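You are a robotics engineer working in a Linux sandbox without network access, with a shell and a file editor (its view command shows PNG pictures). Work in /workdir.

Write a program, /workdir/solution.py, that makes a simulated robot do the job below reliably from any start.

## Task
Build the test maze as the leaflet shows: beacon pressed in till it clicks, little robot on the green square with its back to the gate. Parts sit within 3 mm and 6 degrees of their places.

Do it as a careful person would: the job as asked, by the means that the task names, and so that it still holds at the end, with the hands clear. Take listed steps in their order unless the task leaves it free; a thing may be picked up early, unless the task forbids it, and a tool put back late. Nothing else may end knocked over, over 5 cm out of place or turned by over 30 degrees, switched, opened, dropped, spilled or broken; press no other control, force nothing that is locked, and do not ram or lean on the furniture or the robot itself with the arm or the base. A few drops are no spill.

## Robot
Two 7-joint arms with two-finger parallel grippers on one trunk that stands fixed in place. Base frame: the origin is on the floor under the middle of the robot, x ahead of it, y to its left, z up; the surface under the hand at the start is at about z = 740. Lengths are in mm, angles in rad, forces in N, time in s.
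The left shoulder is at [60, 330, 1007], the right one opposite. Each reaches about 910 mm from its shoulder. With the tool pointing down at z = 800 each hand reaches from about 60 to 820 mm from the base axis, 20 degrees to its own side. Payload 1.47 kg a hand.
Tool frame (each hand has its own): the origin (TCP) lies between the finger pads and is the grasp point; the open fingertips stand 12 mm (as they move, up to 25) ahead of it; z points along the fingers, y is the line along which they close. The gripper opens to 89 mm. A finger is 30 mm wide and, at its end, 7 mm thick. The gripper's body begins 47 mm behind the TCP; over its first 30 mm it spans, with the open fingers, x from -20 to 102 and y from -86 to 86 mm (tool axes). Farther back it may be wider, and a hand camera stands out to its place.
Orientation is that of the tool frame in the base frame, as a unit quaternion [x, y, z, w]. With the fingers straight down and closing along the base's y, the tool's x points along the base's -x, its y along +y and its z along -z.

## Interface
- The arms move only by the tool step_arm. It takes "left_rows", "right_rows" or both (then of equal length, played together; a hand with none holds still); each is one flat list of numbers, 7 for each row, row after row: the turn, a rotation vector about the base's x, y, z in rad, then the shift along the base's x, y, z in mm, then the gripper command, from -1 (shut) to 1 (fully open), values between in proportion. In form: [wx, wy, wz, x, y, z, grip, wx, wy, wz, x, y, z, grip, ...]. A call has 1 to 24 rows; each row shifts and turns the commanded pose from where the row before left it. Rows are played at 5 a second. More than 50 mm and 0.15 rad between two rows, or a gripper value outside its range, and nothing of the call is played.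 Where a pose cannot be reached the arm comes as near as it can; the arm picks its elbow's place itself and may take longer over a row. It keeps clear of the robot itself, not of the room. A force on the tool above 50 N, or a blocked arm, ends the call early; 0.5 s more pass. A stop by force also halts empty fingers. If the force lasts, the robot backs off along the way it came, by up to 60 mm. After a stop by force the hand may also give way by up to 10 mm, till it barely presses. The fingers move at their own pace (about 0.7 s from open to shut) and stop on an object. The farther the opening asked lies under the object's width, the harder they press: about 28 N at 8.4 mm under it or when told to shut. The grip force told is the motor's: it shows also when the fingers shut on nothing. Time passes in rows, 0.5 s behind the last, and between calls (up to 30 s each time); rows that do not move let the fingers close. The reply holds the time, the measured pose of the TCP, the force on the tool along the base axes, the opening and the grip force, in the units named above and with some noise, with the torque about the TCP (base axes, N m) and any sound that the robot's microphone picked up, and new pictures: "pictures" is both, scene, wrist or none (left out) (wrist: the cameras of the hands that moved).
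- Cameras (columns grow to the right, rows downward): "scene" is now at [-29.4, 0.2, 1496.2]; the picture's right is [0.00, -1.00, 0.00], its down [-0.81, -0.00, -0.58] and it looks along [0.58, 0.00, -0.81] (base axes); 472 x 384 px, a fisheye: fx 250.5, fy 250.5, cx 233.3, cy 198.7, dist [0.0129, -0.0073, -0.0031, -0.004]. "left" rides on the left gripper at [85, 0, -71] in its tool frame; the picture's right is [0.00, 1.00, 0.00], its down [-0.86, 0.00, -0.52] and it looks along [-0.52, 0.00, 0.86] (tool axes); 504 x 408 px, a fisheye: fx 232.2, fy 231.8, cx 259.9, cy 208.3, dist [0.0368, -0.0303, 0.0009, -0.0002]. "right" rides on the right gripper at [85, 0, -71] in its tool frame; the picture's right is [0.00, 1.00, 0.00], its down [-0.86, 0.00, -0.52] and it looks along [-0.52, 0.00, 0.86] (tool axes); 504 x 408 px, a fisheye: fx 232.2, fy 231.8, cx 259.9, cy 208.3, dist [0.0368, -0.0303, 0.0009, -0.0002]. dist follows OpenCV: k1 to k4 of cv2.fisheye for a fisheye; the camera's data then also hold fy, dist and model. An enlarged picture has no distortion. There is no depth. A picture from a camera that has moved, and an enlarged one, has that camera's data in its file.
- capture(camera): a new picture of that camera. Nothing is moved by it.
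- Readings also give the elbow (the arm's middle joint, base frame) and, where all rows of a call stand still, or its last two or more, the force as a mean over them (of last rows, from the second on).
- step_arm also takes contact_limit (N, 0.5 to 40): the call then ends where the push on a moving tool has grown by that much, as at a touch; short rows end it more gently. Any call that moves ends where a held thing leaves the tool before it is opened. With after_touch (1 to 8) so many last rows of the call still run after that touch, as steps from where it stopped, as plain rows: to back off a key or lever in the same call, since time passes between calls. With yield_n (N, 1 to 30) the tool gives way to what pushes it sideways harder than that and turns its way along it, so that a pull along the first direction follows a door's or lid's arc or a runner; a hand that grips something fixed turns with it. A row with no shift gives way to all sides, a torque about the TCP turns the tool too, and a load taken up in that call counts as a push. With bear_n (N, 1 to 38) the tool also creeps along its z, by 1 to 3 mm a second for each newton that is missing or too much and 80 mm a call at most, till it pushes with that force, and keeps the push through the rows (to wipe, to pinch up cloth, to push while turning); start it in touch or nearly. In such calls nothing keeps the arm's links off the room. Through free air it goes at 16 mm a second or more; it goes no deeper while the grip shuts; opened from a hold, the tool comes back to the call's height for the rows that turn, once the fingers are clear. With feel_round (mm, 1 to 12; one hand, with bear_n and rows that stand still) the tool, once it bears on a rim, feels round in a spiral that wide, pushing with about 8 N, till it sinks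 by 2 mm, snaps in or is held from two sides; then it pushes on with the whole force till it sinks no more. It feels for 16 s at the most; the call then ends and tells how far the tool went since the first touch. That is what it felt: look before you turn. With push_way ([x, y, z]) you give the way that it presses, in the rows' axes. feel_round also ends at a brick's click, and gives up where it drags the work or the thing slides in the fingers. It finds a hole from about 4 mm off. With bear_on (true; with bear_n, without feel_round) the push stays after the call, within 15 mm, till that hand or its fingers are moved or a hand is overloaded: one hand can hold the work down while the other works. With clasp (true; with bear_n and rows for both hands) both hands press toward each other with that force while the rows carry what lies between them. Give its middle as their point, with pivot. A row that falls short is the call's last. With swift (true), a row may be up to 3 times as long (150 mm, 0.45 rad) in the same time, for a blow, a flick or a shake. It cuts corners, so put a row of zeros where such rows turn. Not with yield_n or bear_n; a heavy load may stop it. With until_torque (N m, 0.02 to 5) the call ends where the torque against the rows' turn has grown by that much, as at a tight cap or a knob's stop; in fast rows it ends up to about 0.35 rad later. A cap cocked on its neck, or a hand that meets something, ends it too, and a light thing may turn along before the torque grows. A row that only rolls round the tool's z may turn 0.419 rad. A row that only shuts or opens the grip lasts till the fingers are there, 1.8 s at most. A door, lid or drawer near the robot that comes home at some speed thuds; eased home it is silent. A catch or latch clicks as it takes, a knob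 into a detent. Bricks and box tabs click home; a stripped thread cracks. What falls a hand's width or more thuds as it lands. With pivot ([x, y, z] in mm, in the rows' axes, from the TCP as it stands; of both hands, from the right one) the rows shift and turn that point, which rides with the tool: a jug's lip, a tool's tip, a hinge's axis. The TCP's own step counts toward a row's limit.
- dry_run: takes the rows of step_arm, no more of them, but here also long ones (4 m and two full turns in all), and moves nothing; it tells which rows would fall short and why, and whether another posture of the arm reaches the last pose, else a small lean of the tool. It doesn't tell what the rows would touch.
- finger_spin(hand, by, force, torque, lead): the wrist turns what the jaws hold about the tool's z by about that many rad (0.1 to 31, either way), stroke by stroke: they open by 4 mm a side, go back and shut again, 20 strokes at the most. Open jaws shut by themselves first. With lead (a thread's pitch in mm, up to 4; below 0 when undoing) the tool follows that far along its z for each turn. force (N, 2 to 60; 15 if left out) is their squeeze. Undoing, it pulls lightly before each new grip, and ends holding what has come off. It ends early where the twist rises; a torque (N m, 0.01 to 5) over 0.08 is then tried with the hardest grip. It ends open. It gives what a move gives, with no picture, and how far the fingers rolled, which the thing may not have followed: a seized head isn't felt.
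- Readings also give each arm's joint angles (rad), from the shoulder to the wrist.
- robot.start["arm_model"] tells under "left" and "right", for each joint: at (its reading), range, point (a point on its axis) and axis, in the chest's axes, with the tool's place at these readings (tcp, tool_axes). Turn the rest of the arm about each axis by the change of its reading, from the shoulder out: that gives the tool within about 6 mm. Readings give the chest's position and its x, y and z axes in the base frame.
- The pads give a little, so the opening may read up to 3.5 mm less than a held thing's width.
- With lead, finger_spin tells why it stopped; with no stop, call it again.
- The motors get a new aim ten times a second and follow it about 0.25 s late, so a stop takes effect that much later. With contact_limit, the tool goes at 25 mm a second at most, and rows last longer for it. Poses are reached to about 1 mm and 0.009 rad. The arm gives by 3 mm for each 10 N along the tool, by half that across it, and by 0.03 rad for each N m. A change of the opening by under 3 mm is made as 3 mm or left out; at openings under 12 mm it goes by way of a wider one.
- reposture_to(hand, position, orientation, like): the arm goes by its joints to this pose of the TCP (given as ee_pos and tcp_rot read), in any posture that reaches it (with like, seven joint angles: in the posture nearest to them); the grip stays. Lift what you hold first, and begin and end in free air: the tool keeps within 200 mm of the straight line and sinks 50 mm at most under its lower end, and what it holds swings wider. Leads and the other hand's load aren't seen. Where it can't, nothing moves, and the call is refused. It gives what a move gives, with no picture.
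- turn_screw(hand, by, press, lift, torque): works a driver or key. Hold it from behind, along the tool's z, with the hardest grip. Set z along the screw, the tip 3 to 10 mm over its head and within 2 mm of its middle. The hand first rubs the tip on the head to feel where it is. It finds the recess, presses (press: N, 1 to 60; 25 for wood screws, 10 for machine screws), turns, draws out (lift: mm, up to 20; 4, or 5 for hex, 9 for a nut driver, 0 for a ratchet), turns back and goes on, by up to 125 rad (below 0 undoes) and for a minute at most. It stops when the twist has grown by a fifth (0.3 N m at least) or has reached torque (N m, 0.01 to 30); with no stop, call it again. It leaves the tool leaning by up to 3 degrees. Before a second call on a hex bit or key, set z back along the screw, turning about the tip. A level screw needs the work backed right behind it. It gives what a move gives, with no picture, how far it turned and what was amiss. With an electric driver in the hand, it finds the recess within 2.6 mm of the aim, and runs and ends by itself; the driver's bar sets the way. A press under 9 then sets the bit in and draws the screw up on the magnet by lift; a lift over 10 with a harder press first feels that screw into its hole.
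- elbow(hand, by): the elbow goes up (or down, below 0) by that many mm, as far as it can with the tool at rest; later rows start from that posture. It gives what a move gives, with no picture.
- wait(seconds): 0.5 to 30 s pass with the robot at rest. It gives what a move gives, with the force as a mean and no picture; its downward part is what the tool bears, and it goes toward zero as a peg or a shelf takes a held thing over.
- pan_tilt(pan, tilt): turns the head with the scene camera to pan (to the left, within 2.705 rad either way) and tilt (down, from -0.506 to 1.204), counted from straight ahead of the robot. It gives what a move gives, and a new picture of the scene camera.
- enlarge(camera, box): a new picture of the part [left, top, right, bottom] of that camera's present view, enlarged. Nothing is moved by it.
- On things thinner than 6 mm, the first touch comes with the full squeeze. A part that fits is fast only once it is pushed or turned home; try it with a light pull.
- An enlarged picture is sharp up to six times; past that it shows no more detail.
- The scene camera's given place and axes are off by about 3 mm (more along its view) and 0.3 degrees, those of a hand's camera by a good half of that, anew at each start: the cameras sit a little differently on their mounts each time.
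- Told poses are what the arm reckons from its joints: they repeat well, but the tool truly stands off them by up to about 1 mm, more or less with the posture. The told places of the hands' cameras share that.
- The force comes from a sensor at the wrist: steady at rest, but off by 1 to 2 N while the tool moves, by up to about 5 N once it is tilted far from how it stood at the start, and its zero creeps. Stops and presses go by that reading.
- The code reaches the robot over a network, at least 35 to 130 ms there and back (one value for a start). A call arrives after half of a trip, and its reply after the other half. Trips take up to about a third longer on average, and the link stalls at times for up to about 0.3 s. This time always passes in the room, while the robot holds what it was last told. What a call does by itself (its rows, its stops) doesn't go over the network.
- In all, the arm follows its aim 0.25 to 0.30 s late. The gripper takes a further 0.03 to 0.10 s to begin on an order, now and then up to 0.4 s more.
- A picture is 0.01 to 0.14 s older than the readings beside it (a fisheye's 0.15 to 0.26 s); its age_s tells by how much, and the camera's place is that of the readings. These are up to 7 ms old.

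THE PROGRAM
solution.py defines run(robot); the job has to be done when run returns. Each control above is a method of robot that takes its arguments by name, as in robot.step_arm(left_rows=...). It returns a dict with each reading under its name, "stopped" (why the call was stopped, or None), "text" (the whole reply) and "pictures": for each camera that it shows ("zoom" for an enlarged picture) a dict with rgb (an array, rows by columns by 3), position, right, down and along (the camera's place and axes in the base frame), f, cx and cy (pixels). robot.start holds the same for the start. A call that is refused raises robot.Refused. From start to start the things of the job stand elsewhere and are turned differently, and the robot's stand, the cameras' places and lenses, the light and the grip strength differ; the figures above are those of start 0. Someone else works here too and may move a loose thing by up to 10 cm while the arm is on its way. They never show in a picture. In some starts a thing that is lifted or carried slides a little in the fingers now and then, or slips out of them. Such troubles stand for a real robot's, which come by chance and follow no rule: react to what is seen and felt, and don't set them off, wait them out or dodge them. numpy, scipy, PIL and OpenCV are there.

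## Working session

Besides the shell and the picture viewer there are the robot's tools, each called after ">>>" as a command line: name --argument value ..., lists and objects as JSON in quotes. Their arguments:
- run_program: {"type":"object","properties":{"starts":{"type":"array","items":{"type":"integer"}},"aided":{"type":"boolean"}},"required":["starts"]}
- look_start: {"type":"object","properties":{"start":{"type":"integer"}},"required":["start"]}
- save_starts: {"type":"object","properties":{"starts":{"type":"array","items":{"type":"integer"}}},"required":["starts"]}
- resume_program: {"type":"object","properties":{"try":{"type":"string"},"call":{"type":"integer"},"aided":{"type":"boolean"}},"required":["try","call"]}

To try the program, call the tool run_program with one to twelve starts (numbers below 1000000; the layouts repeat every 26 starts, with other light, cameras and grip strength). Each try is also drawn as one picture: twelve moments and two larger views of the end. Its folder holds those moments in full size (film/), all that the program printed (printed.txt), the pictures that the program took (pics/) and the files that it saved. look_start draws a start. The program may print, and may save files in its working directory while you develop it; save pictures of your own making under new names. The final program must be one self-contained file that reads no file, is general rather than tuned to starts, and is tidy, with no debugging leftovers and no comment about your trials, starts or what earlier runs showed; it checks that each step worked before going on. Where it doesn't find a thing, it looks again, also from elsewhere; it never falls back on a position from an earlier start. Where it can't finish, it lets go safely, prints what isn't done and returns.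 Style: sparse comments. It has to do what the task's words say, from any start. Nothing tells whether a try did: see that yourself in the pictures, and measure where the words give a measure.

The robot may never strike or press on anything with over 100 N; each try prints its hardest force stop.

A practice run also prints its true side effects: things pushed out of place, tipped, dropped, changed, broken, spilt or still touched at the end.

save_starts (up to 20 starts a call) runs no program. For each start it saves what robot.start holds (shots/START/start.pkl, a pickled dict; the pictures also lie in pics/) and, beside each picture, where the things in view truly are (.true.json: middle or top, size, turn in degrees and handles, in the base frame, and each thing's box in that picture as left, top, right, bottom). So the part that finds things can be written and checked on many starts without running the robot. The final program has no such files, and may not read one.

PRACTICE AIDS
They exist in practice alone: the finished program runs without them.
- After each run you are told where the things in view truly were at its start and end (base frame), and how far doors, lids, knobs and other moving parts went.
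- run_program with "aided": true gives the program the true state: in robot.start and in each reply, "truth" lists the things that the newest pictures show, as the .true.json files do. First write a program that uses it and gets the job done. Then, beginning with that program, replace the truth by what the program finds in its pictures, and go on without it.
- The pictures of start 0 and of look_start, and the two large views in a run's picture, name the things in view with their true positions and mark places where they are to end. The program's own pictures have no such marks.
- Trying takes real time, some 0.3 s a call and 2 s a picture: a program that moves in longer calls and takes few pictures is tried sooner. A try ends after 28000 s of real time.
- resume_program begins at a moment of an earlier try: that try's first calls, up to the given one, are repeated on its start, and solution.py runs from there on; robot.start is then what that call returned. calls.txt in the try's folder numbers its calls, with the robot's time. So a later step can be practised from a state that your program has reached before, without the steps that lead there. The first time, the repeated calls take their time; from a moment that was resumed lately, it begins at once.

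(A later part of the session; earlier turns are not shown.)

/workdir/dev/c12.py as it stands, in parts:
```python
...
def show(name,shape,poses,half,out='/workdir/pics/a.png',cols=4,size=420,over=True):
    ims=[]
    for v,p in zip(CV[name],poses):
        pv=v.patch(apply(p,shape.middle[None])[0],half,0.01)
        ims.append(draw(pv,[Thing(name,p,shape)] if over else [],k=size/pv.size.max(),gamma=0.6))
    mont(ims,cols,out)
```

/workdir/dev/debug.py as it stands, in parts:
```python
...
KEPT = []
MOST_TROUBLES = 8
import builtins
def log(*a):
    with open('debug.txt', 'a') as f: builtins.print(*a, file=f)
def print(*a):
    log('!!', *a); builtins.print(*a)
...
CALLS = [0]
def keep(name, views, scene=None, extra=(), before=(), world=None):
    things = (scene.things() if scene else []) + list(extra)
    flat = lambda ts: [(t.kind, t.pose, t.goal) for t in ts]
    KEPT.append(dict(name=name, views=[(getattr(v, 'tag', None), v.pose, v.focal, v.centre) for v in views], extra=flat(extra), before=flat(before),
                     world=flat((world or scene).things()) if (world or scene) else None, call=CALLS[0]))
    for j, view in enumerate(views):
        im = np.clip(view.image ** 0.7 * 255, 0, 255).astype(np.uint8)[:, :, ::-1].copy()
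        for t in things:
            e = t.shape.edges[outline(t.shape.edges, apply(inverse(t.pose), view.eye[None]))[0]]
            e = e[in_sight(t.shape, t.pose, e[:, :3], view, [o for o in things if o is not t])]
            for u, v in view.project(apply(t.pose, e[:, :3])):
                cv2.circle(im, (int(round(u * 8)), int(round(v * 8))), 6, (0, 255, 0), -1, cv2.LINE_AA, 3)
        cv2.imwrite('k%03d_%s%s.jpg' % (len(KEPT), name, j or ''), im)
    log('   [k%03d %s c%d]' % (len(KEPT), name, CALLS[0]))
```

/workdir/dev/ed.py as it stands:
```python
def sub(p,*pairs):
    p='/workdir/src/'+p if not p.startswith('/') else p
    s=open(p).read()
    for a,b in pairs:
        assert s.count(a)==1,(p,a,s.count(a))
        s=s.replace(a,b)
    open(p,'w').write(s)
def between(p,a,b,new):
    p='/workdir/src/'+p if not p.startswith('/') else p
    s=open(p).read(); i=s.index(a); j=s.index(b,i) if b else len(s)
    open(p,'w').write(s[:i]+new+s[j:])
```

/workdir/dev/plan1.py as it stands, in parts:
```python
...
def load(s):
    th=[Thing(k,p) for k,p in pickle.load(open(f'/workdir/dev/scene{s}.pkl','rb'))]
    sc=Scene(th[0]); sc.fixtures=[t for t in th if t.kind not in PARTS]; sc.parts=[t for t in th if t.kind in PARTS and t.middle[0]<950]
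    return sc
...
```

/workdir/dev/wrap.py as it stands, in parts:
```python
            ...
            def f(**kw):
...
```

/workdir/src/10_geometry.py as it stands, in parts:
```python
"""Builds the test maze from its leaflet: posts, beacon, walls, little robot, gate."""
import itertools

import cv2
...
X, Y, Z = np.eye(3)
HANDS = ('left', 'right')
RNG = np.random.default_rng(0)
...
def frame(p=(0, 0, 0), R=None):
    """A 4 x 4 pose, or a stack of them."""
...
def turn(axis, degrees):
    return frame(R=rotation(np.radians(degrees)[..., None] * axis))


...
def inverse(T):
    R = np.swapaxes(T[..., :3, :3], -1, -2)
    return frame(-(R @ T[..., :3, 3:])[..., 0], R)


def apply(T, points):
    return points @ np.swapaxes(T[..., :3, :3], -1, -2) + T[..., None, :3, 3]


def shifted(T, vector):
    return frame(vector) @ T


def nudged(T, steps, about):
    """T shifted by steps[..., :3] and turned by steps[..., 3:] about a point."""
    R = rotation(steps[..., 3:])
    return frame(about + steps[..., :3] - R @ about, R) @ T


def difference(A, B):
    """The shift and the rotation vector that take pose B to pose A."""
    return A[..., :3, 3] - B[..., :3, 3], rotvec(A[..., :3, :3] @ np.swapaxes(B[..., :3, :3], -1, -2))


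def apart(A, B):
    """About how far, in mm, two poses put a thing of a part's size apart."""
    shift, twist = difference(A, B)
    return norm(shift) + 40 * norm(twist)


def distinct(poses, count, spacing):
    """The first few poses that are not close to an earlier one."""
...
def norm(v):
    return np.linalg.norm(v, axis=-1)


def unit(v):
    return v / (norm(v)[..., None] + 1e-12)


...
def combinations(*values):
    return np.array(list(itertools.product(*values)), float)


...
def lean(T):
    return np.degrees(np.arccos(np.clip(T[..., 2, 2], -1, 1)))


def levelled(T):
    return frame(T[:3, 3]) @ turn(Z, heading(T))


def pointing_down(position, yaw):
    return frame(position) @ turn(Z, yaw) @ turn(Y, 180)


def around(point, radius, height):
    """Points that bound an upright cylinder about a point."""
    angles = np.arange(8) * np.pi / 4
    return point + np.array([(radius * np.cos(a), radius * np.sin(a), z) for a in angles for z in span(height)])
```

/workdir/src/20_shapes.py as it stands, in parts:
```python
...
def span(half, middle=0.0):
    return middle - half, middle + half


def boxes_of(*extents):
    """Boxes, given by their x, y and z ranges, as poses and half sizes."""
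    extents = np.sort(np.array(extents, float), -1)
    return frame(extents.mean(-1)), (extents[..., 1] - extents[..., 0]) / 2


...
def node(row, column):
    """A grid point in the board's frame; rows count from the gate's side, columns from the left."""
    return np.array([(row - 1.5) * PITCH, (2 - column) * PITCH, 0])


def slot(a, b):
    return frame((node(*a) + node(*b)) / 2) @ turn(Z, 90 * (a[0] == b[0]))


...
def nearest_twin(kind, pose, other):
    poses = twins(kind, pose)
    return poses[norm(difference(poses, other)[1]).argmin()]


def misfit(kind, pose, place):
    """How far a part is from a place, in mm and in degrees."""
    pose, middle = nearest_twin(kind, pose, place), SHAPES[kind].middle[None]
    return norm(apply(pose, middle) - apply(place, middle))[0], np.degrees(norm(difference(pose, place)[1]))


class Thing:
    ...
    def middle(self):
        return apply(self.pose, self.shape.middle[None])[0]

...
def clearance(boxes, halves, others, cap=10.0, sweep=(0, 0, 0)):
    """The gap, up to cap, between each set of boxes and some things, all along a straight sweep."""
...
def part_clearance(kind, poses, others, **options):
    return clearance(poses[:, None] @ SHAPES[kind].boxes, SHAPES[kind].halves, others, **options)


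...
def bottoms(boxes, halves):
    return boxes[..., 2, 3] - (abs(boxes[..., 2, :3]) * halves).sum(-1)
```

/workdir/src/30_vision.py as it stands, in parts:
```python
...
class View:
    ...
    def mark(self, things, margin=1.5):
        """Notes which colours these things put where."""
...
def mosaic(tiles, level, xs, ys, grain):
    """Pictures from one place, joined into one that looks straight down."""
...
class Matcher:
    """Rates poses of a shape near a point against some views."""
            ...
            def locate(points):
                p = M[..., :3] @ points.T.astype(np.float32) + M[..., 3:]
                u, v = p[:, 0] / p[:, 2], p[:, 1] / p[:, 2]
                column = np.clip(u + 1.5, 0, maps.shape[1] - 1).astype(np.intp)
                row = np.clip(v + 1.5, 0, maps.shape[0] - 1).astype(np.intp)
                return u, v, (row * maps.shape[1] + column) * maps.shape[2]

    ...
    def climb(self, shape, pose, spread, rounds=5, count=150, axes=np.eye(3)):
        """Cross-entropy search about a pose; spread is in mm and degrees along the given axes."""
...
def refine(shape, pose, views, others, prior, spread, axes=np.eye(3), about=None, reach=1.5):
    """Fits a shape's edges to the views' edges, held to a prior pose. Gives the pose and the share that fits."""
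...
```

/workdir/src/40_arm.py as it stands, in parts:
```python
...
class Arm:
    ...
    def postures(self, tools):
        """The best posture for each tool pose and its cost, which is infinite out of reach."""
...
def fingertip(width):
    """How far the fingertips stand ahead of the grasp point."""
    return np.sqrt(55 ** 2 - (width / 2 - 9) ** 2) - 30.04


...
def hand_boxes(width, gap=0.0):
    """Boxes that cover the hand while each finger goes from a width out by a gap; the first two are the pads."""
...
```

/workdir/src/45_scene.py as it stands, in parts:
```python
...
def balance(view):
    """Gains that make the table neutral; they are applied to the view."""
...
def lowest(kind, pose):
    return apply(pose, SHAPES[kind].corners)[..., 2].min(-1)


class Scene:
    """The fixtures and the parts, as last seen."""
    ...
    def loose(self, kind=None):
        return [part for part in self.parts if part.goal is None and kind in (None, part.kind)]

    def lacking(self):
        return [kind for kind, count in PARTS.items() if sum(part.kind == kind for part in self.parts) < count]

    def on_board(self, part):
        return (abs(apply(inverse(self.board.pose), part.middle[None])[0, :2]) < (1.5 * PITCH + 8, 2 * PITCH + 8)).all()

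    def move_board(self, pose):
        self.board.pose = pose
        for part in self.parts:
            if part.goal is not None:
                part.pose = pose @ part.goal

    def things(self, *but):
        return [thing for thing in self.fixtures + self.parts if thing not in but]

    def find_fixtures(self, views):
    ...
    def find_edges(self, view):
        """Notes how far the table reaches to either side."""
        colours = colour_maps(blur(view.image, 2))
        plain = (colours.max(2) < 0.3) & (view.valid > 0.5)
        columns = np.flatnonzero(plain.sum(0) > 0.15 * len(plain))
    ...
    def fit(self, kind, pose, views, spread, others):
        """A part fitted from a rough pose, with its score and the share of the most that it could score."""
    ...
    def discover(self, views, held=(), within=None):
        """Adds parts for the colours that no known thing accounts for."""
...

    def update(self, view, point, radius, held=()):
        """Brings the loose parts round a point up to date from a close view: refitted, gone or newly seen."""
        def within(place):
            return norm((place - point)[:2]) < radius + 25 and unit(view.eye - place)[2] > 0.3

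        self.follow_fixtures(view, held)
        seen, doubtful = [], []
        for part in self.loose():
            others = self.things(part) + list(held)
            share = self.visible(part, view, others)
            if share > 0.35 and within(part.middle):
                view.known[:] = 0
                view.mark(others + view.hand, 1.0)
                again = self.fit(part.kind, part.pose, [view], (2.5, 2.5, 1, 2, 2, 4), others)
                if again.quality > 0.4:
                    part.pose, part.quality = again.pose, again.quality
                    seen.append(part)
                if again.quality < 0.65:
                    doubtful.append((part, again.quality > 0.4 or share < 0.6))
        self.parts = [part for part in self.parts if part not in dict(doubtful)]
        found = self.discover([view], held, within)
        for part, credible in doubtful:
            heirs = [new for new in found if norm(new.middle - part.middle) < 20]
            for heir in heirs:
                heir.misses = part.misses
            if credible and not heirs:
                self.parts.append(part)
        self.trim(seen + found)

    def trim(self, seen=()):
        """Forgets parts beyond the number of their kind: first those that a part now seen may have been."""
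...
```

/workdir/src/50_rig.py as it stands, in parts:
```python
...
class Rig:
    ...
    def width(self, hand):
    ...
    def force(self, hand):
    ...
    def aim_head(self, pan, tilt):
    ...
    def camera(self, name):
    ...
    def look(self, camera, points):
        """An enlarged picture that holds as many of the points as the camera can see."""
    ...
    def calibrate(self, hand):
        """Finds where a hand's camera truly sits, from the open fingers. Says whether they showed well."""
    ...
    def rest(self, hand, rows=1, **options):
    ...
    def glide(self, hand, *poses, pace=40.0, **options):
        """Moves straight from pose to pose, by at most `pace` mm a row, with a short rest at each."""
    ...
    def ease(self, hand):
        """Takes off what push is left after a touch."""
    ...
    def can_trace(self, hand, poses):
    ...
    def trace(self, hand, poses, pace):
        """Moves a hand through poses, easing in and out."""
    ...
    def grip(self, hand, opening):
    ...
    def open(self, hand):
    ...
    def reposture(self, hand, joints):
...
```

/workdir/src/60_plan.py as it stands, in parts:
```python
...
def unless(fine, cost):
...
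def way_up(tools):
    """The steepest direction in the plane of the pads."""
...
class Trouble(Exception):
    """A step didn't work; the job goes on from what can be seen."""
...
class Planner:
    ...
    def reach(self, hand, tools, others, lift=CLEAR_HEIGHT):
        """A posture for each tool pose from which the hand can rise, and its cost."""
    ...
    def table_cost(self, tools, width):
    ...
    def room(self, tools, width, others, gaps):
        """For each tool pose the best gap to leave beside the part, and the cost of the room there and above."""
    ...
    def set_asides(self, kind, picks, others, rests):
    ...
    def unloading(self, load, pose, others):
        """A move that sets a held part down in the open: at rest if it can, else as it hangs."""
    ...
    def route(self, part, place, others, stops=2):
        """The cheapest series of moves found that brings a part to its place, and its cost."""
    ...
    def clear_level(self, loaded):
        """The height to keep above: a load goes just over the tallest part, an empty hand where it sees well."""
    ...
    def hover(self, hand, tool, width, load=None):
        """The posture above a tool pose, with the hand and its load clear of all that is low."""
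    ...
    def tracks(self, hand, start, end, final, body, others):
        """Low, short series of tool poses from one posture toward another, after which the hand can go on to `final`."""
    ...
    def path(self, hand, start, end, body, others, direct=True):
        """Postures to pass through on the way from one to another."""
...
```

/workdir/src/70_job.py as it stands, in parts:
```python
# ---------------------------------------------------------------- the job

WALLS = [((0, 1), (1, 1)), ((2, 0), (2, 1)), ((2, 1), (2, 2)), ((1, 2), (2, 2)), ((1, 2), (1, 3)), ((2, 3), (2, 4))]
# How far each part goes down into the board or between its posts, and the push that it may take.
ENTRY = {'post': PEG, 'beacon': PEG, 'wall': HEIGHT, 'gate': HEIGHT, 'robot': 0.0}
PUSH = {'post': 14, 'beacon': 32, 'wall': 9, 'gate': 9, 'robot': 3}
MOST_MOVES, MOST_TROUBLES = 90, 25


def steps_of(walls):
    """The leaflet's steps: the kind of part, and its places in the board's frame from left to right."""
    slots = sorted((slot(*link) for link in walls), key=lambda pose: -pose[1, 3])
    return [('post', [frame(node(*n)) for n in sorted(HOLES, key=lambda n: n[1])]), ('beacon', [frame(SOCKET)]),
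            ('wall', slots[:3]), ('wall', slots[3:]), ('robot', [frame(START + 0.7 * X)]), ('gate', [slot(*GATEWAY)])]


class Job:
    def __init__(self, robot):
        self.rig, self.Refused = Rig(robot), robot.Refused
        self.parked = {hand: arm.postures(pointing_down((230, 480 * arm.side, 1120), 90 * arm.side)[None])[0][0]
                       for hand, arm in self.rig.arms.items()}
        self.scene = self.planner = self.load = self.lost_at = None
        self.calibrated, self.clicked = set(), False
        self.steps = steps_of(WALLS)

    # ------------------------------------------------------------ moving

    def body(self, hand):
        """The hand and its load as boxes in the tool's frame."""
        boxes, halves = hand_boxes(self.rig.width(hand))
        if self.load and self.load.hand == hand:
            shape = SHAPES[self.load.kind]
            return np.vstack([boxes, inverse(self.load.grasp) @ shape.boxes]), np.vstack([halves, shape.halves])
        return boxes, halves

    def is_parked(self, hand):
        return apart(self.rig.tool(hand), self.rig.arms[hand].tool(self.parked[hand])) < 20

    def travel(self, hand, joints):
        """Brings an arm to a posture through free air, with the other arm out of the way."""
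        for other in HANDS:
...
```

```bash
cd /workdir && cat > /tmp/e2.py <<'E'
exec(open('/workdir/dev/ed.py').read())
s=open('/workdir/src/30_vision.py').read().rstrip('\n')+'''


def sight_axes(sight, side):
    """Two axes across a line of sight, the second near `side`, and one along it."""
    across = unit(np.cross(side, sight))
    return np.array([across, np.cross(unit(sight), across), unit(sight)]).T


def fit_held(part, view, axes, others):
    """The pose of a held part, which may have slid between the pads, and the share of its edges that show."""
    shape, prior = part.shape, part.pose
    fits = [refine(shape, prior, [view], others, prior, (1, 1, 0.15, 0.3, 0.4, 0.3),
                   sight_axes(part.middle - view.eye, axes[:, 1]), reach=1.0)]
    matcher = Matcher([view], part.middle, shape.radius + 20, 0.7).choose(shape, 200, prior, others, tint=0)
    slides = RNG.standard_normal((6000, 6)) * (4, 0, 4, 0, 0.14, 0) * RNG.uniform(0.3, 1.5, (6000, 1))
    for pose in distinct(matcher.best(nudged(prior, slides @ np.kron(np.eye(2), axes).T, part.middle))[:300], 5, 3):
        pose = matcher.climb(shape, pose, (1, 0, 1, 0, 2, 0), 3, 100, axes)
        pose, share = refine(shape, pose, [view], others, pose, (1.5, 0.5, 1.5, 0.5, 2, 0.5), axes, reach=1.0)
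        pose = nearest_twin('beacon', pose, prior) if part.kind == 'beacon' else pose
        fits.append((pose, share - 0.08 - 0.004 * apart(pose, prior)))
    log('  fits', [(round(float(apart(p, prior)), 1), round(float(s), 2)) for p, s in fits])
    return max(fits, key=lambda fit: fit[1])


'''
open('/workdir/src/30_vision.py','w').write(s)

sub('45_scene.py',
('''    def lacking(self):''', '''    def placed(self, kind=None):
        return [part for part in self.parts if part.goal is not None and kind in (None, part.kind)]

    def lacking(self):'''),
('''        for part in self.parts:
            if part.goal is not None:
                part.pose = pose @ part.goal
''','''        for part in self.placed():
            part.pose = pose @ part.goal
'''),
('''    def update(self, view, point, radius, held=()):''', '''    def follow_board(self, views, held=(), search=2.5):
        """Where some views from one place have the board; None if it doesn't show well."""
        board, others = self.board, self.parts + list(held)
        matcher = Matcher(views, board.middle, board.shape.radius, 1.0).choose(board.shape, 400, board.pose, others)
        steps = np.linspace(-2 * search, 2 * search, 13)
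        pose = matcher.best(shifted(board.pose, combinations(steps, steps, [0])))[0]
        pose = matcher.climb(board.shape, pose, (search / 3, search / 3, search, 0, 0, 0.2), 5, 120,
                             sight_axes(board.middle - views[0].eye, Y))
        fits = [refine(board.shape, start, views, others, start, (3, 3, 3, 0.3, 0.3, 0.4)) for start in (board.pose, pose)]
        pose, share = max(fits, key=lambda fit: fit[1])
        log('  board', (pose - board.pose)[:3, 3], np.degrees(difference(pose, board.pose)[1]), '%.2f %.2f' % (fits[0][1], fits[1][1]))
        return pose if share > 0.45 else None

    def seated(self, part, goal, views):
        """Whether some views show a part in its place."""
        place, others, shape = self.board.pose @ goal, self.things(part), part.shape
        matcher = Matcher(views, apply(place, shape.middle[None])[0], shape.radius + 15, 0.5)
        pose = matcher.choose(shape, 250, place, others, tint=0.2).climb(shape, place, (0.7, 0.7, 2, 1, 1, 1))
        fits = [refine(shape, start, views, others, place, (1, 1, 1, 1.5, 1.5, 2), reach=1.0) for start in (place, pose)]
        pose, share = fits[int(fits[1][1] > fits[0][1] + 0.05)]
        off, turned = misfit(part.kind, pose, place)
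        log(' placed', part.kind, (pose - place)[:3, 3], '%.1f %.1f' % (off, turned), '%.2f %.2f' % (fits[0][1], fits[1][1]))
        return share > 0.45 and off < 2.5 and turned < 4.5

    def update(self, view, point, radius, held=()):'''),
('''            for heir in heirs:
                heir.misses = part.misses
            if credible and not heirs:
                self.parts.append(part)
''', '''            for heir in heirs:
                heir.misses = part.misses
                if part in seen and heir.kind == part.kind and heir.quality < part.quality:
                    heir.pose, heir.quality = part.pose, part.quality
            if credible and not heirs:
                self.parts.append(part)
'''),
)

open('/workdir/src/70_job.py','w').write('''# ---------------------------------------------------------------- the job

WALLS = [((0, 1), (1, 1)), ((2, 0), (2, 1)), ((2, 1), (2, 2)), ((1, 2), (2, 2)), ((1, 2), (1, 3)), ((2, 3), (2, 4))]
# How far each part goes down into the board or between its posts.
ENTRY = {'post': PEG, 'beacon': PEG, 'wall': HEIGHT, 'gate': HEIGHT, 'robot': 0.0}
# A wall's way into its grooves: shift toward the leading end, height over the posts, and that end's dip in degrees.
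DIP = ((-1.5, 5.5, 4.5), (-1.5, 0.3, 4.5), (1.5, 0.3, 4.5), (1.5, -2.3, 0), (0, -5, 0))
MOST_MOVES, MOST_SETBACKS = 120, 12


def steps_of(walls):
    """The leaflet's steps: the kind of part, and its places in the board's frame from left to right."""
    slots = sorted((slot(*link) for link in walls), key=lambda pose: -pose[1, 3])
    return [('post', [frame(node(*n)) for n in sorted(HOLES, key=lambda n: n[1])]), ('beacon', [frame(SOCKET)]),
            ('wall', slots[:3]), ('wall', slots[3:]), ('robot', [frame(START + 0.7 * X)]), ('gate', [slot(*GATEWAY)])]


class Job:
    def __init__(self, robot):
        self.rig, self.Refused = Rig(robot), robot.Refused
        self.parked = {hand: arm.postures(pointing_down((230, 480 * arm.side, 1120), 90 * arm.side)[None])[0][0]
                       for hand, arm in self.rig.arms.items()}
        self.steps = steps_of(WALLS)
        self.scene = self.planner = self.load = self.unsure_of = None
        self.calibrated, self.presses = set(), 0
        self.surveyed = self.clicked = self.doubt = self.reviewed = False

    # ------------------------------------------------------------ moving

    def body(self, hand):
        """The hand and its load as boxes in the tool's frame."""
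        boxes, halves = hand_boxes(self.rig.width(hand))
        if self.load and self.load.hand == hand:
            shape = SHAPES[self.load.kind]
            return np.vstack([boxes, inverse(self.load.grasp) @ shape.boxes]), np.vstack([halves, shape.halves])
        return boxes, halves

    def travel(self, hand, joints):
        """Brings an arm to a posture through free air, with the other arm out of the way."""
        for other in HANDS:
            if other != hand:
                self.park(other)
        self.go(hand, joints)

    def park(self, hand):
        if apart(self.rig.tool(hand), self.rig.arms[hand].tool(self.parked[hand])) > 20:
            self.go(hand, self.parked[hand])

    def go(self, hand, joints):
        self.rise(hand)
        for attempt in range(4):
            try:
                start = self.rig.joints(hand)
                for posture in self.planner.path(hand, start, joints, self.body(hand), self.scene.things(), not attempt):
                    stopped = self.rig.reposture(hand, posture)
                    self.check_load()
                    if stopped:
                        raise Trouble('the arm was stopped on its way')
                return
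            except self.Refused as refusal:
                log('refused', refusal)
                self.rise(hand, extra=60 * (attempt + 1))
        raise Trouble('the arm refuses the way')

    def carry(self, tool):
        """Brings the load over a pose of the tool: low and straight if the arm can, else by its joints."""
        rig, hand = self.rig, self.load.hand
        self.rise(hand)
        end = self.planner.hover(hand, tool, self.load.width, self.load)
        for track in self.planner.tracks(hand, rig.joints(hand), end, tool, self.body(hand), self.scene.things()):
            if rig.can_trace(hand, np.vstack([track, tool[None]])):
                stopped = rig.trace(hand, track, 22)
                self.check_load()
                log('  carried', stopped, apart(track[-1], rig.tool(hand)), rig.joints(hand) - end)
                if stopped:
                    raise Trouble('the arm was stopped on its way')
                if apart(track[-1], rig.tool(hand)) < 5:
                    return
                break
            log('  dry run fails')
        log('  by joints')
        self.go(hand, end)
        rig.rest(hand, 2)
        self.check_load()

    def settle(self, hand, pose, **options):
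        """Moves straight to a pose."""
        for _ in range(3):
            stopped = self.rig.glide(hand, pose, **options)
            self.check_load()
            if stopped:
                raise Trouble('the hand met something')
            if apart(pose, self.rig.aims[hand]) < 0.1:
                return
        raise Trouble('the hand fell short')

    def push(self, hand, *poses, limit, pace):
        """Moves through poses until a touch, and eases off there. Says whether it was stopped."""
        stopped = self.rig.glide(hand, *poses, pace=pace, contact_limit=limit)
        self.check_load()
        self.rig.ease(hand)
        return bool(stopped)

    def descend(self, hand, pose, limit=8.0, pace=5.0):
        """Goes over a pose and down to it along the pads, until a touch. Gives how far it stays short."""
        rig, up = self.rig, way_up(pose)
        over = shifted(pose, up * max((rig.aims[hand] - pose)[2, 3], 0) / up[2])
        if apart(over, rig.aims[hand]) > 0.3:
            self.settle(hand, over, pace=10)
        for _ in range(3):
            before = rig.aims[hand]
            stopped = self.push(hand, pose, limit=limit, pace=pace)
            short = (rig.aims[hand] - pose)[2, 3]
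            if not stopped or short < 4 or (before - rig.aims[hand])[2, 3] < 1.5:
                break
        log('  descend', bool(stopped), (rig.tool(hand) - pose)[:3, 3])
        return short

    def rise(self, hand, pace=12.0, extra=0.0):
        """Lifts the hand, along its pads, until it and its load are above all that is low."""
        tool, (boxes, halves) = self.rig.tool(hand), self.body(hand)
        lack, up = self.planner.clear_level(self.load) + extra - bottoms(tool @ boxes, halves).min(), way_up(tool)
        if lack > 5:
            stopped = self.rig.shift(hand, up * lack / up[2], pace=pace)
            self.check_load()
            if stopped or (self.rig.tool(hand) - tool)[2, 3] < lack - 20:
                raise Trouble('the hand could not rise')

    def check_load(self):
        if self.load and self.rig.width(self.load.hand) < self.rig.openings[self.load.hand] + 2:
            kind, self.unsure_of, self.load = self.load.kind, self.held()[0].middle, None
            raise Trouble(f'the {kind} slipped out')

    # ------------------------------------------------------------ looking

    def tiles(self, camera, xs, ys, level):
        return [self.rig.look(camera, combinations(x, y, (level - 10, level + 30)))
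                for x in zip(xs, xs[1:]) for y in zip(ys, ys[1:])]

    def tiled(self, camera, xs, ys, level):
        return mosaic(self.tiles(camera, xs, ys, level), level, (xs[0], xs[-1]), (min(ys), max(ys)), 0.85)

    def overview(self):
        """The whole table from the head, with both arms aside."""
        self.rig.aim_head(RNG.uniform(-0.1, 0.1) * self.doubt, 0.8)
        view = self.tiled('scene', (270, 560, 960), np.linspace(-640, 640, 5), 750)
        self.rig.gains['scene'] *= balance(view)
        return view

    def hold_camera(self, hand, eye):
        """Brings a hand's camera to about this place, looking down and outward."""
        options = combinations((0, -30, -60, -100, -150, -220), (0, -40), (0, 15, 22, 30, 38))
        tools = turn(Y, -options[:, 2]) @ pointing_down((0, 0, 0), 90 * self.rig.arms[hand].side)
        tools[:, :3, 3] = eye + options[:, :2] @ [X, Z] - (tools @ self.rig.mounts[hand])[:, :3, 3]
        joints, cost = self.planner.reach(hand, tools, self.scene.things(), 0)
        boxes, halves = hand_boxes(FULL_OPEN)
        cost += unless(clearance(tools[:, None] @ boxes, halves, self.scene.things(), 20.0) > 19, 0)
        if not np.isfinite(cost).any():
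            raise Trouble('a view is out of reach')
        self.travel(hand, joints[(cost + options @ (-1 / 100, -1 / 170, 1 / 35)).argmin()])
        self.rig.grip(hand, FULL_OPEN)

    def overlook(self, hand, eye, xs):
        """One side of the table from a hand's camera."""
        self.hold_camera(hand, eye)
        if hand not in self.calibrated and self.rig.calibrate(hand):
            self.calibrated.add(hand)
        view = self.tiled(hand, xs, self.rig.arms[hand].side * np.array((-60, 160, 380, 620)), self.scene.table + 10)
        view.mark(self.scene.fixtures + view.hand)
        self.rig.gains[hand] *= balance(view)
        view.known[:] = 0
        return view

    def find_board(self):
        for hand in HANDS:
            self.rig.reposture(hand, self.parked[hand])
        view = self.overview()
        grid = combinations(range(470, 780, 7), range(-231, 232, 7), [740 + SLAB], range(-12, 13, 3))
        board = locate('board', [view], frame(grid[:, :3]) @ turn(Z, grid[:, 3]), (3, 3, 0.1, 0.02, 0.02, 1))
        if board is None:
            raise Trouble('the board is not to be seen')
        self.scene = Scene(board)
        self.scene.find_edges(view)
        self.scene.find_fixtures([view])
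        self.planner = Planner(self.rig.arms, self.scene, self.parked)
        return view

    def survey(self):
        """Finds the fixtures and all loose parts afresh, from the head and from both hands."""
        overview = None if self.scene else self.find_board()
        scene, views = self.scene, []
        x, y, _ = scene.board.pose[:3, 3]
        elsewhere = RNG.uniform(-1, 1, 3) * (50, 90, 30) * (overview is None)
        for hand in HANDS:
            side = y / 2 + 160 * self.rig.arms[hand].side
            for eye, xs in (((x + 100, side, 440), (400, 680, 960)), ((440, side, 400), (260, 600))):
                views.append(self.overlook(hand, eye + elsewhere + scene.table * Z, xs))
        if overview is None:
            self.park(HANDS[-1])
            overview = self.overview()
        views = [overview] + views
        boards = [scene.follow_board([view], search=8) for view in views]
        sure = [board for board in boards[1::2] if board is not None]
        if not sure:
            raise Trouble('the board does not show well')
        scene.move_board(levelled(np.mean(sure, 0)))
        scene.table = scene.board.pose[2, 3] - SLAB
        for view, board in zip(views, boards):
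            if board is not None:
                view.pose = scene.board.pose @ inverse(board) @ view.pose
        scene.parts = scene.placed()
        scene.find_fixtures([views[0], views[1], views[3]])
        scene.discover(views)
        scene.trim()
        self.surveyed = True
        keep('survey', views, scene)
        log('survey', scene.board.pose[:3, 3], [f.kind for f in scene.fixtures], [(str(p), round(float(lean(p.pose))), round(float(p.quality), 2)) for p in scene.loose()])

    def inspect(self, hand, point, radius):
        view = self.rig.look(hand, around(point, radius, 40))
        keep('before', [view], self.scene, self.held(), draw=False, point=point, radius=radius)
        self.scene.update(view, point, radius, self.held())
        keep('inspect', [view], self.scene, self.held())

    def look_round(self, point):
        """Goes to see what lies round a point."""
        point = np.r_[point[:2], self.scene.table + SLAB]
        hand = HANDS[int(point[1] < 0)]
        self.hold_camera(hand, point + (0, -70 * self.rig.arms[hand].side, 270) + RNG.uniform(-40, 40, 3) * (1, 1, 0))
        for radius in (170, 80):
            self.inspect(hand, point, radius)

    def sight_board(self, views):
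        board = self.scene.follow_board(views, self.held())
        if board is not None:
            self.scene.move_board(board)

    def review(self):
        """Looks over the maze from either side. A part that isn't as it was left counts as loose again."""
        scene, unseen = self.scene, self.scene.placed()
        x, y, z = scene.board.pose[:3, 3]
        for hand in HANDS:
            if unseen:
                self.hold_camera(hand, np.array([x - 150, y + 10 * self.rig.arms[hand].side, z + 270]))
                views = self.tiles(hand, x + np.array([-140, 0, 140]), y + np.array([-180, 0, 180]), z + 10)
                self.sight_board(views)
                unseen = [part for part in unseen if not scene.seated(part, part.goal, views)]
                keep('review', views, scene)
        for part in unseen:
            part.goal = None
        self.doubt, self.reviewed = False, True

    def held(self):
        if not self.load:
            return []
        return [Thing(self.load.kind, self.rig.tool(self.load.hand) @ inverse(self.load.grasp))]

    def measure_load(self):
        """Corrects the grasp by how the part shows between the fingers. Gives the view, if it showed well."""
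        move, part, tool = self.load, self.held()[0], self.rig.tool(self.load.hand)
        view = self.rig.look(move.hand, around(part.middle, part.shape.radius + 8, part.shape.radius + 4))
        pose, share = fit_held(part, view, tool[:3, :3], self.scene.things())
        shift, twist = difference(pose, part.pose)
        log('  load', shift @ tool[:3, :3], np.degrees(twist @ tool[:3, :3]), '%.2f' % share)
        keep('load', [view], None, [Thing(part.kind, pose)], [part], self.scene)
        if share < 0.35:
            return None
        move.grasp = inverse(pose) @ tool
        return view

    # ------------------------------------------------------------ taking and setting down

    def find_again(self, kind, pose):
        """The loose part of a kind that is at about this pose, if there is one."""
        for part in self.scene.loose(kind):
            off, turned = misfit(kind, part.pose, pose)
            if off < 10 and turned < 9:
                part.pose = nearest_twin(kind, part.pose, pose)
                return part
        if kind in self.scene.lacking():
            self.unsure_of = pose[:3, 3]
        return None

    def take(self, part, move):
        """Looks at a part from close by and takes it. Says whether it was where the move has it."""
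        rig, hand, planned = self.rig, move.hand, part.pose
        self.travel(hand, self.planner.hover(hand, planned @ move.grasp, FULL_OPEN))
        rig.grip(hand, FULL_OPEN)
        for radius in (120, part.shape.radius + 15):
            self.inspect(hand, part.middle, radius)
            part = self.find_again(move.kind, planned)
            if part is None:
                return False
            log('  seen', (part.pose - planned)[:3, 3], np.degrees(difference(part.pose, planned)[1]), '%.2f' % part.quality)
            tool, others = part.pose @ move.grasp, self.scene.things(part)
            (gap,), (cost,) = self.planner.room(tool[None], move.width, others, OPEN_GAPS)
            if not np.isfinite(cost + self.planner.table_cost(tool[None], move.width)[0]):
                return False
            if radius > 100:
                self.come_near(hand, tool)
        try:
            rig.grip(hand, move.width + 2 * gap)
            short = self.descend(hand, tool, 5, 4)
            if short > 3:
                raise Trouble(f'the fingers met something at the {part}')
            if short > 0.1:
                rig.shift(hand, way_up(tool))
            offset = (inverse(tool) @ rig.tool(hand))[:3, 3]
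            rig.grip(hand, max(move.width - 10, 0))
            log('  grip', rig.width(hand), rig.force(hand))
            if not move.width - 4 < rig.width(hand) < move.width + 2:
                raise Trouble(f'the grasp of the {part} failed')
        except Trouble:
            part.misses.append(tool)
            rig.grip(hand, move.width + 2 * gap)
            raise
        self.doubt |= self.scene.on_board(part)
        self.scene.parts.remove(part)
        self.load = move
        move.grasp = move.grasp @ frame(offset * (1, 0, 1))
        self.rise(hand, 6)
        return True

    def come_near(self, hand, tool):
        """Lowers the open hand toward a pose as far as it stays well clear of everything."""
        boxes, halves = hand_boxes(FULL_OPEN)
        swept = [np.concatenate(pair) for pair in zip((boxes, halves), boxes_of((span(16), span(45), (-50, 25))))]
        up = way_up(tool)
        poses = shifted(tool, up * np.arange(10, (self.rig.aims[hand] - tool)[2, 3], 5)[:, None] / up[2])
        free = clearance(poses[:, None] @ swept[0], swept[1], self.scene.things(), 10, 110 * up) > 7
        if free.any() and self.descend(hand, poses[free.argmax()]) > 1:
            raise Trouble('the hand met something')

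    def let_go(self):
        """Opens the fingers as far as there is room, and rises. Gives the part as it was left."""
        move, part, rig = self.load, self.held()[0], self.rig
        (gap,), _ = self.planner.room(rig.tool(move.hand)[None], move.width, self.scene.things(), RELEASE_GAPS)
        self.load = None
        rig.grip(move.hand, move.width + 2 * max(gap, RELEASE_GAPS[-1][0]))
        log('  release', gap, rig.width(move.hand))
        self.scene.parts.append(part)
        self.rise(move.hand, 8)
        rig.open(move.hand)
        return part

    def set_down(self):
        """Lowers the load onto the table, if its spot is still free."""
        move, scene = self.load, self.scene
        spot = Thing(move.kind, move.target).middle
        self.inspect(move.hand, spot, 90)
        known = self.measure_load()
        tool = move.target @ move.grasp
        free = min(part_clearance(move.kind, move.target[None], scene.parts)[0],
                   clearance((tool @ self.body(move.hand)[0])[None], self.body(move.hand)[1], scene.parts)[0]) > 3
        if not free or (self.descend(move.hand, shifted(tool, 8 * Z), 5) > 2 and known):
            self.planner.taken.append(spot)
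            raise Trouble(f'something is in the way of the {move.kind}')
        self.measure_load()
        self.descend(move.hand, shifted(move.target @ move.grasp, -5 * Z), 3, 1)

    def put(self):
        move, hand = self.load, self.load.hand
        self.carry(move.target @ move.grasp)
        if move.goal is None:
            self.set_down()
            self.inspect(hand, self.let_go().middle, 90)
        else:
            clicks = self.rig.clicks
            self.insert()
            if move.kind == 'beacon':
                self.clicked = self.rig.clicks > clicks
            self.presses = 0
            self.check_place(hand, self.let_go(), move.goal)

    def unload(self):
        self.rise(self.load.hand)
        self.load = self.planner.unloading(self.load, self.held()[0].pose, self.scene.things())
        self.put()

    # ------------------------------------------------------------ fitting parts in

    def aim(self):
        """Holds the load just over its place, by what the hand's camera shows of both."""
        move, rig = self.load, self.rig
        for _ in range(5):
            wide = rig.look(move.hand, around((self.scene.board.pose @ move.goal)[:3, 3] + 15 * Z, 130, 20))
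            close = self.measure_load()
            if close is None:
                raise Trouble(f'the {move.kind} does not show well in the hand')
            self.sight_board([wide, close])
            keep('aim', [wide], None, [self.scene.board] + self.held(), (), self.scene)
            seated = self.scene.board.pose @ move.goal @ move.grasp
            if not np.isfinite(self.planner.room(seated[None], move.width, self.scene.things(), RELEASE_GAPS)[1][0]):
                raise Trouble(f'the {move.kind} sits badly in the hand')
            pose = shifted(seated, (ENTRY[move.kind] + 5) * Z)
            log(' aim', (pose - rig.aims[move.hand])[:3, 3], np.degrees(difference(pose, rig.aims[move.hand])[1]))
            if apart(pose, rig.aims[move.hand]) < 3:
                self.settle(move.hand, pose)
                return
            if (pose - rig.aims[move.hand])[2, 3] > 0:
                self.settle(move.hand, pose, pace=5)
            elif self.descend(move.hand, pose) > 2:
                rig.shift(move.hand, 10 * Z)
        raise Trouble(f'the {move.kind} could not be held over its place')

    def proud(self):
        """How far the load stands above its place."""
        return (self.held()[0].pose - self.scene.board.pose @ self.load.goal)[2, 3]

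    def lower(self, limit):
        """Lowers the load straight into its place, until it bears."""
        hand = self.load.hand
        stopped = self.push(hand, shifted(self.rig.aims[hand], -(self.proud() + 3 + limit / 2) * Z), limit=limit, pace=2)
        log(' seat', limit, (self.held()[0].pose - self.scene.board.pose @ self.load.goal)[:3, 3], self.rig.force(hand), stopped)

    def plug_in(self):
        """Puts a peg into its hole, feeling for the hole if it lands on the rim. Says whether it is in."""
        self.lower(9)
        if self.proud() > 4:
            self.rig.rest(self.load.hand, 2, bear_n=12, feel_round=4, push_way=[0, 0, -1])
            self.check_load()
            self.measure_load()
            log(' felt', (self.held()[0].pose - self.scene.board.pose @ self.load.goal)[:3, 3])
        return self.proud() < 4

    def slot_in(self, bias):
        """Dips one end of a wall into its groove, then levels the other into its own. Says whether it is in."""
        move = self.load
        top = self.scene.board.pose @ move.goal @ frame(HEIGHT * Z)
        end = 1 if (abs(apply(move.goal, PITCH / 2 * X[None])[0, :2]) < (PITCH, 1.5 * PITCH)).all() else -1
        way = [top @ frame((bias + shift * end, 0, z)) @ turn(Y, dip * end) @ move.grasp for shift, z, dip in DIP]
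        self.push(move.hand, *way, limit=9, pace=1.5)
        self.measure_load()
        log(' dip', bias, end, (self.held()[0].pose - top)[:3, 3], lean(self.held()[0].pose), self.rig.force(move.hand))
        if self.proud() > HEIGHT - 3 or lean(self.held()[0].pose) > 3:
            return False
        for limit in (8, 13):
            if self.proud() > 2:
                self.lower(limit)
        return self.proud() < HEIGHT - 8

    def insert(self):
        """Brings the load into its place, and tries anew where it catches."""
        move = self.load
        for bias in (0, 1.5, -1.5, 0):
            self.aim()
            if move.kind == 'robot':
                self.lower(3)
                done = self.proud() < 2.5
            else:
                done = self.plug_in() if ENTRY[move.kind] == PEG else self.slot_in(bias)
            if done:
                return
            self.doubt |= self.proud() < ENTRY[move.kind] - 3
            self.rig.shift(move.hand, (ENTRY[move.kind] + 5 - self.proud()) * Z, pace=3)
            self.check_load()
        raise Trouble(f'the {move.kind} does not go in')

    def check_place(self, hand, part, goal):
        """Notes a part as placed if the hand's camera shows it there."""
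        wide = self.rig.look(hand, around(part.middle, 130, 20))
        close = self.rig.look(hand, around(part.middle, part.shape.radius + 15, part.shape.radius))
        self.sight_board([wide, close])
        self.reviewed = False
        keep('placed', [close], None, [Thing(part.kind, self.scene.board.pose @ goal)], (), self.scene)
        if self.scene.seated(part, goal, [close]):
            part.goal, part.pose = goal, self.scene.board.pose @ goal
        else:
            part.goal = None
            self.scene.update(wide, part.middle, 90)

    def standing_in(self, kind, goal):
        """The part that stands in a place, home or not, if there is one."""
        place = self.scene.board.pose @ goal
        for part in self.scene.parts:
            if part.kind == kind and misfit(kind, part.pose, place)[1] < 8:
                offset = part.middle - apply(place, part.shape.middle[None])[0]
                if norm(offset[:2]) < 4 and -3 < offset[2] < max(ENTRY[kind] - 2, 3):
                    return part
        return None

    def press_home(self, kind, goal):
        """Looks at a part that stands in its place and, unless it is home, presses on it with the shut fingers."""
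        rig, planner, part = self.rig, self.planner, self.standing_in(kind, goal)
        self.presses += 1
        place, others = self.scene.board.pose @ goal, self.scene.things(part)
        top = (part.shape.corners[:, 2].max() + fingertip(0)) * Z
        tools = place @ pointing_down(top, np.arange(0, 360, 30))
        costs = np.array([planner.reach(hand, tools, others)[1] for hand in HANDS]) + planner.room(tools, 0, others, RELEASE_GAPS)[1]
        if not np.isfinite(costs).any():
            raise Trouble(f'the {kind} cannot be pressed')
        k, i = np.unravel_index(costs.argmin(), costs.shape)
        hand = HANDS[k]
        self.travel(hand, planner.hover(hand, tools[i], FULL_OPEN))
        rig.grip(hand, FULL_OPEN)
        self.check_place(hand, part, goal)
        part = self.standing_in(kind, goal)
        if part is None or kind == 'robot' or (part.goal is not None and (kind != 'beacon' or self.clicked)):
            return
        tool, clicks = self.scene.board.pose @ inverse(place @ inverse(goal)) @ tools[i], rig.clicks
        rig.grip(hand, 0)
        self.descend(hand, shifted(tool, (max((part.pose - place)[2, 3], 0) + 6) * Z))
        self.push(hand, shifted(tool, -10 * Z), limit=18, pace=1.5)
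        if kind == 'beacon':
            if rig.clicks == clicks:
                rig.rest(hand, 8, bear_n=36)
            self.clicked |= rig.clicks > clicks
        log(' press', (rig.tool(hand) - tool)[:3, 3], rig.force(hand), rig.clicks - clicks)
        self.rise(hand)
        rig.open(hand)
        self.check_place(hand, part, goal)

    # ------------------------------------------------------------ the order of work

    def open_places(self, step):
        kind, goals = step
        return [goal for goal in goals if not any(norm((goal - part.goal)[:3, 3]) < 2 for part in self.scene.placed(kind))]

    def aside(self, part):
        others = self.scene.things(part)
        picks, rests = self.planner.picks(part, others), STANDING[part.kind] + LYING[part.kind]
        return self.planner.set_asides(part.kind, picks, others, rests)[:1]

    def choose(self, step):
        """The part to move next for a step, and how."""
        scene, kind = self.scene, step[0]
        strays = [part for part in scene.loose() if scene.on_board(part)]
        for part in strays:
            moves = self.aside(part) if part.kind != kind else []
            if moves:
                return part, moves
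        parts = sorted(scene.loose(kind), key=lambda part: -part.middle[1])
        for group in ([part for part in parts if part in strays], parts):
            plans = []
            for stops, part in itertools.product((0, 2), group):
                others, rank = scene.things(part), parts.index(part)
                places = [scene.board.pose @ goal for goal in self.open_places(step)]
                free = part_clearance(kind, np.array(places), [p for p in scene.loose() if p is not part], sweep=80 * Z) > 2
                places = list(itertools.compress(places, free))
                if places:
                    moves, cost = self.planner.route(part, places[min(rank, len(places) - 1)], others, stops)
                    if moves:
                        moves[-1].goal = inverse(scene.board.pose) @ moves[-1].target
                        plans.append((cost + 3 * (rank >= len(places)), part, moves))
                        if plans[-1][0] < GOOD_MOVE + stops * EXTRA_MOVE:
                            break
            if plans:
                return min(plans, key=lambda plan: plan[0])[1:]
        for part in sorted(scene.loose(), key=lambda p: min([norm(p.middle - q.middle) for q in parts if q is not p] + [999])):
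            if any(0 < norm(part.middle - other.middle) < 150 for other in parts):
                moves = self.aside(part)
                if moves:
                    return part, moves
        if parts:
            self.unsure_of = RNG.choice(parts + strays).middle
        raise Trouble(f'no way was found to bring a {kind}')

    def unfinished(self):
        """The kind and the place of a part that stands in its place but isn't known to be home."""
        for kind, goals in self.steps:
            for goal in goals:
                part = self.standing_in(kind, goal)
                if part and self.presses < 2 and (part.goal is None or (kind == 'beacon' and not self.clicked)):
                    return kind, goal
        return None

    def advance(self):
        """Does the next thing that is due. Says whether there was any."""
        if self.load:
            self.unload()
        elif not self.surveyed:
            self.survey()
        elif self.unsure_of is not None:
            point, self.unsure_of = self.unsure_of, None
            self.look_round(point)
            self.surveyed = not self.scene.lacking()
        elif self.doubt:
            self.review()
        elif self.unfinished():
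            self.press_home(*self.unfinished())
        elif any(map(self.open_places, self.steps)):
            step = next(filter(self.open_places, self.steps))
            if not self.scene.loose(step[0]):
                self.surveyed = False
                raise Trouble(f'a {step[0]} is not to be seen')
            part, moves = self.choose(step)
            log('MOVE', part, round(lean(part.pose)), [(m.hand, int(m.width), round(float(m.cost), 1)) for m in moves], self.rig.now['clock'])
            if self.take(part, moves[0]):
                self.put()
        elif not self.reviewed:
            self.review()
        else:
            return False
        return True

    def build(self):
        best, setbacks = 0, 0
        for _ in range(MOST_MOVES):
            try:
                if not self.advance():
                    return
            except (Trouble, self.Refused) as trouble:
                print(f'{str(trouble).capitalize()}.')
                setbacks += 1
                self.doubt = True
                self.surveyed &= setbacks % 4 > 0
            if self.scene and len(self.scene.placed()) > best:
                best, setbacks = len(self.scene.placed()), 0
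            if setbacks > MOST_SETBACKS:
                return

    def leave(self):
        """Sets down what is still held, takes the hands away and tells what isn't done."""
        if self.scene is None:
            print('Nothing is built.')
            return
        for action in (self.unload, self.drop_low):
            if self.load:
                with contextlib.suppress(Trouble, self.Refused):
                    action()
        for hand in HANDS:
            with contextlib.suppress(Trouble, self.Refused):
                self.park(hand)
        missing = [f'{len(self.open_places(step))} x {step[0]}' for step in self.steps if self.open_places(step)]
        if missing:
            print('Not in place: ' + ', '.join(missing) + '.')
        if not self.clicked:
            print('The beacon was not heard to click.')

    def drop_low(self):
        hand, part = self.load.hand, self.held()[0]
        self.descend(hand, shifted(self.rig.aims[hand], (self.scene.table - lowest(part.kind, part.pose)) * Z), 3, 2)
        self.let_go()


def run(robot):
    job = Job(robot)
    try:
        job.build()
    finally:
        job.leave()
''')
sub('10_geometry.py',("import itertools\n","import contextlib\nimport itertools\n"))
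sub('/workdir/dev/debug.py',("MOST_TROUBLES = 8\n","MOST_SETBACKS = 5\n"),
("def keep(name, views, scene=None, extra=(), before=(), world=None):","def keep(name, views, scene=None, extra=(), before=(), world=None, draw=True, **more):"),
("if (world or scene) else None, call=CALLS[0]))\n","if (world or scene) else None, call=CALLS[0], **more))\n    if not draw: return\n"))
E
python3 /tmp/e2.py && sh dev/mk.sh && grep -n "step(" src/*.py
```

```text
(no output)
```

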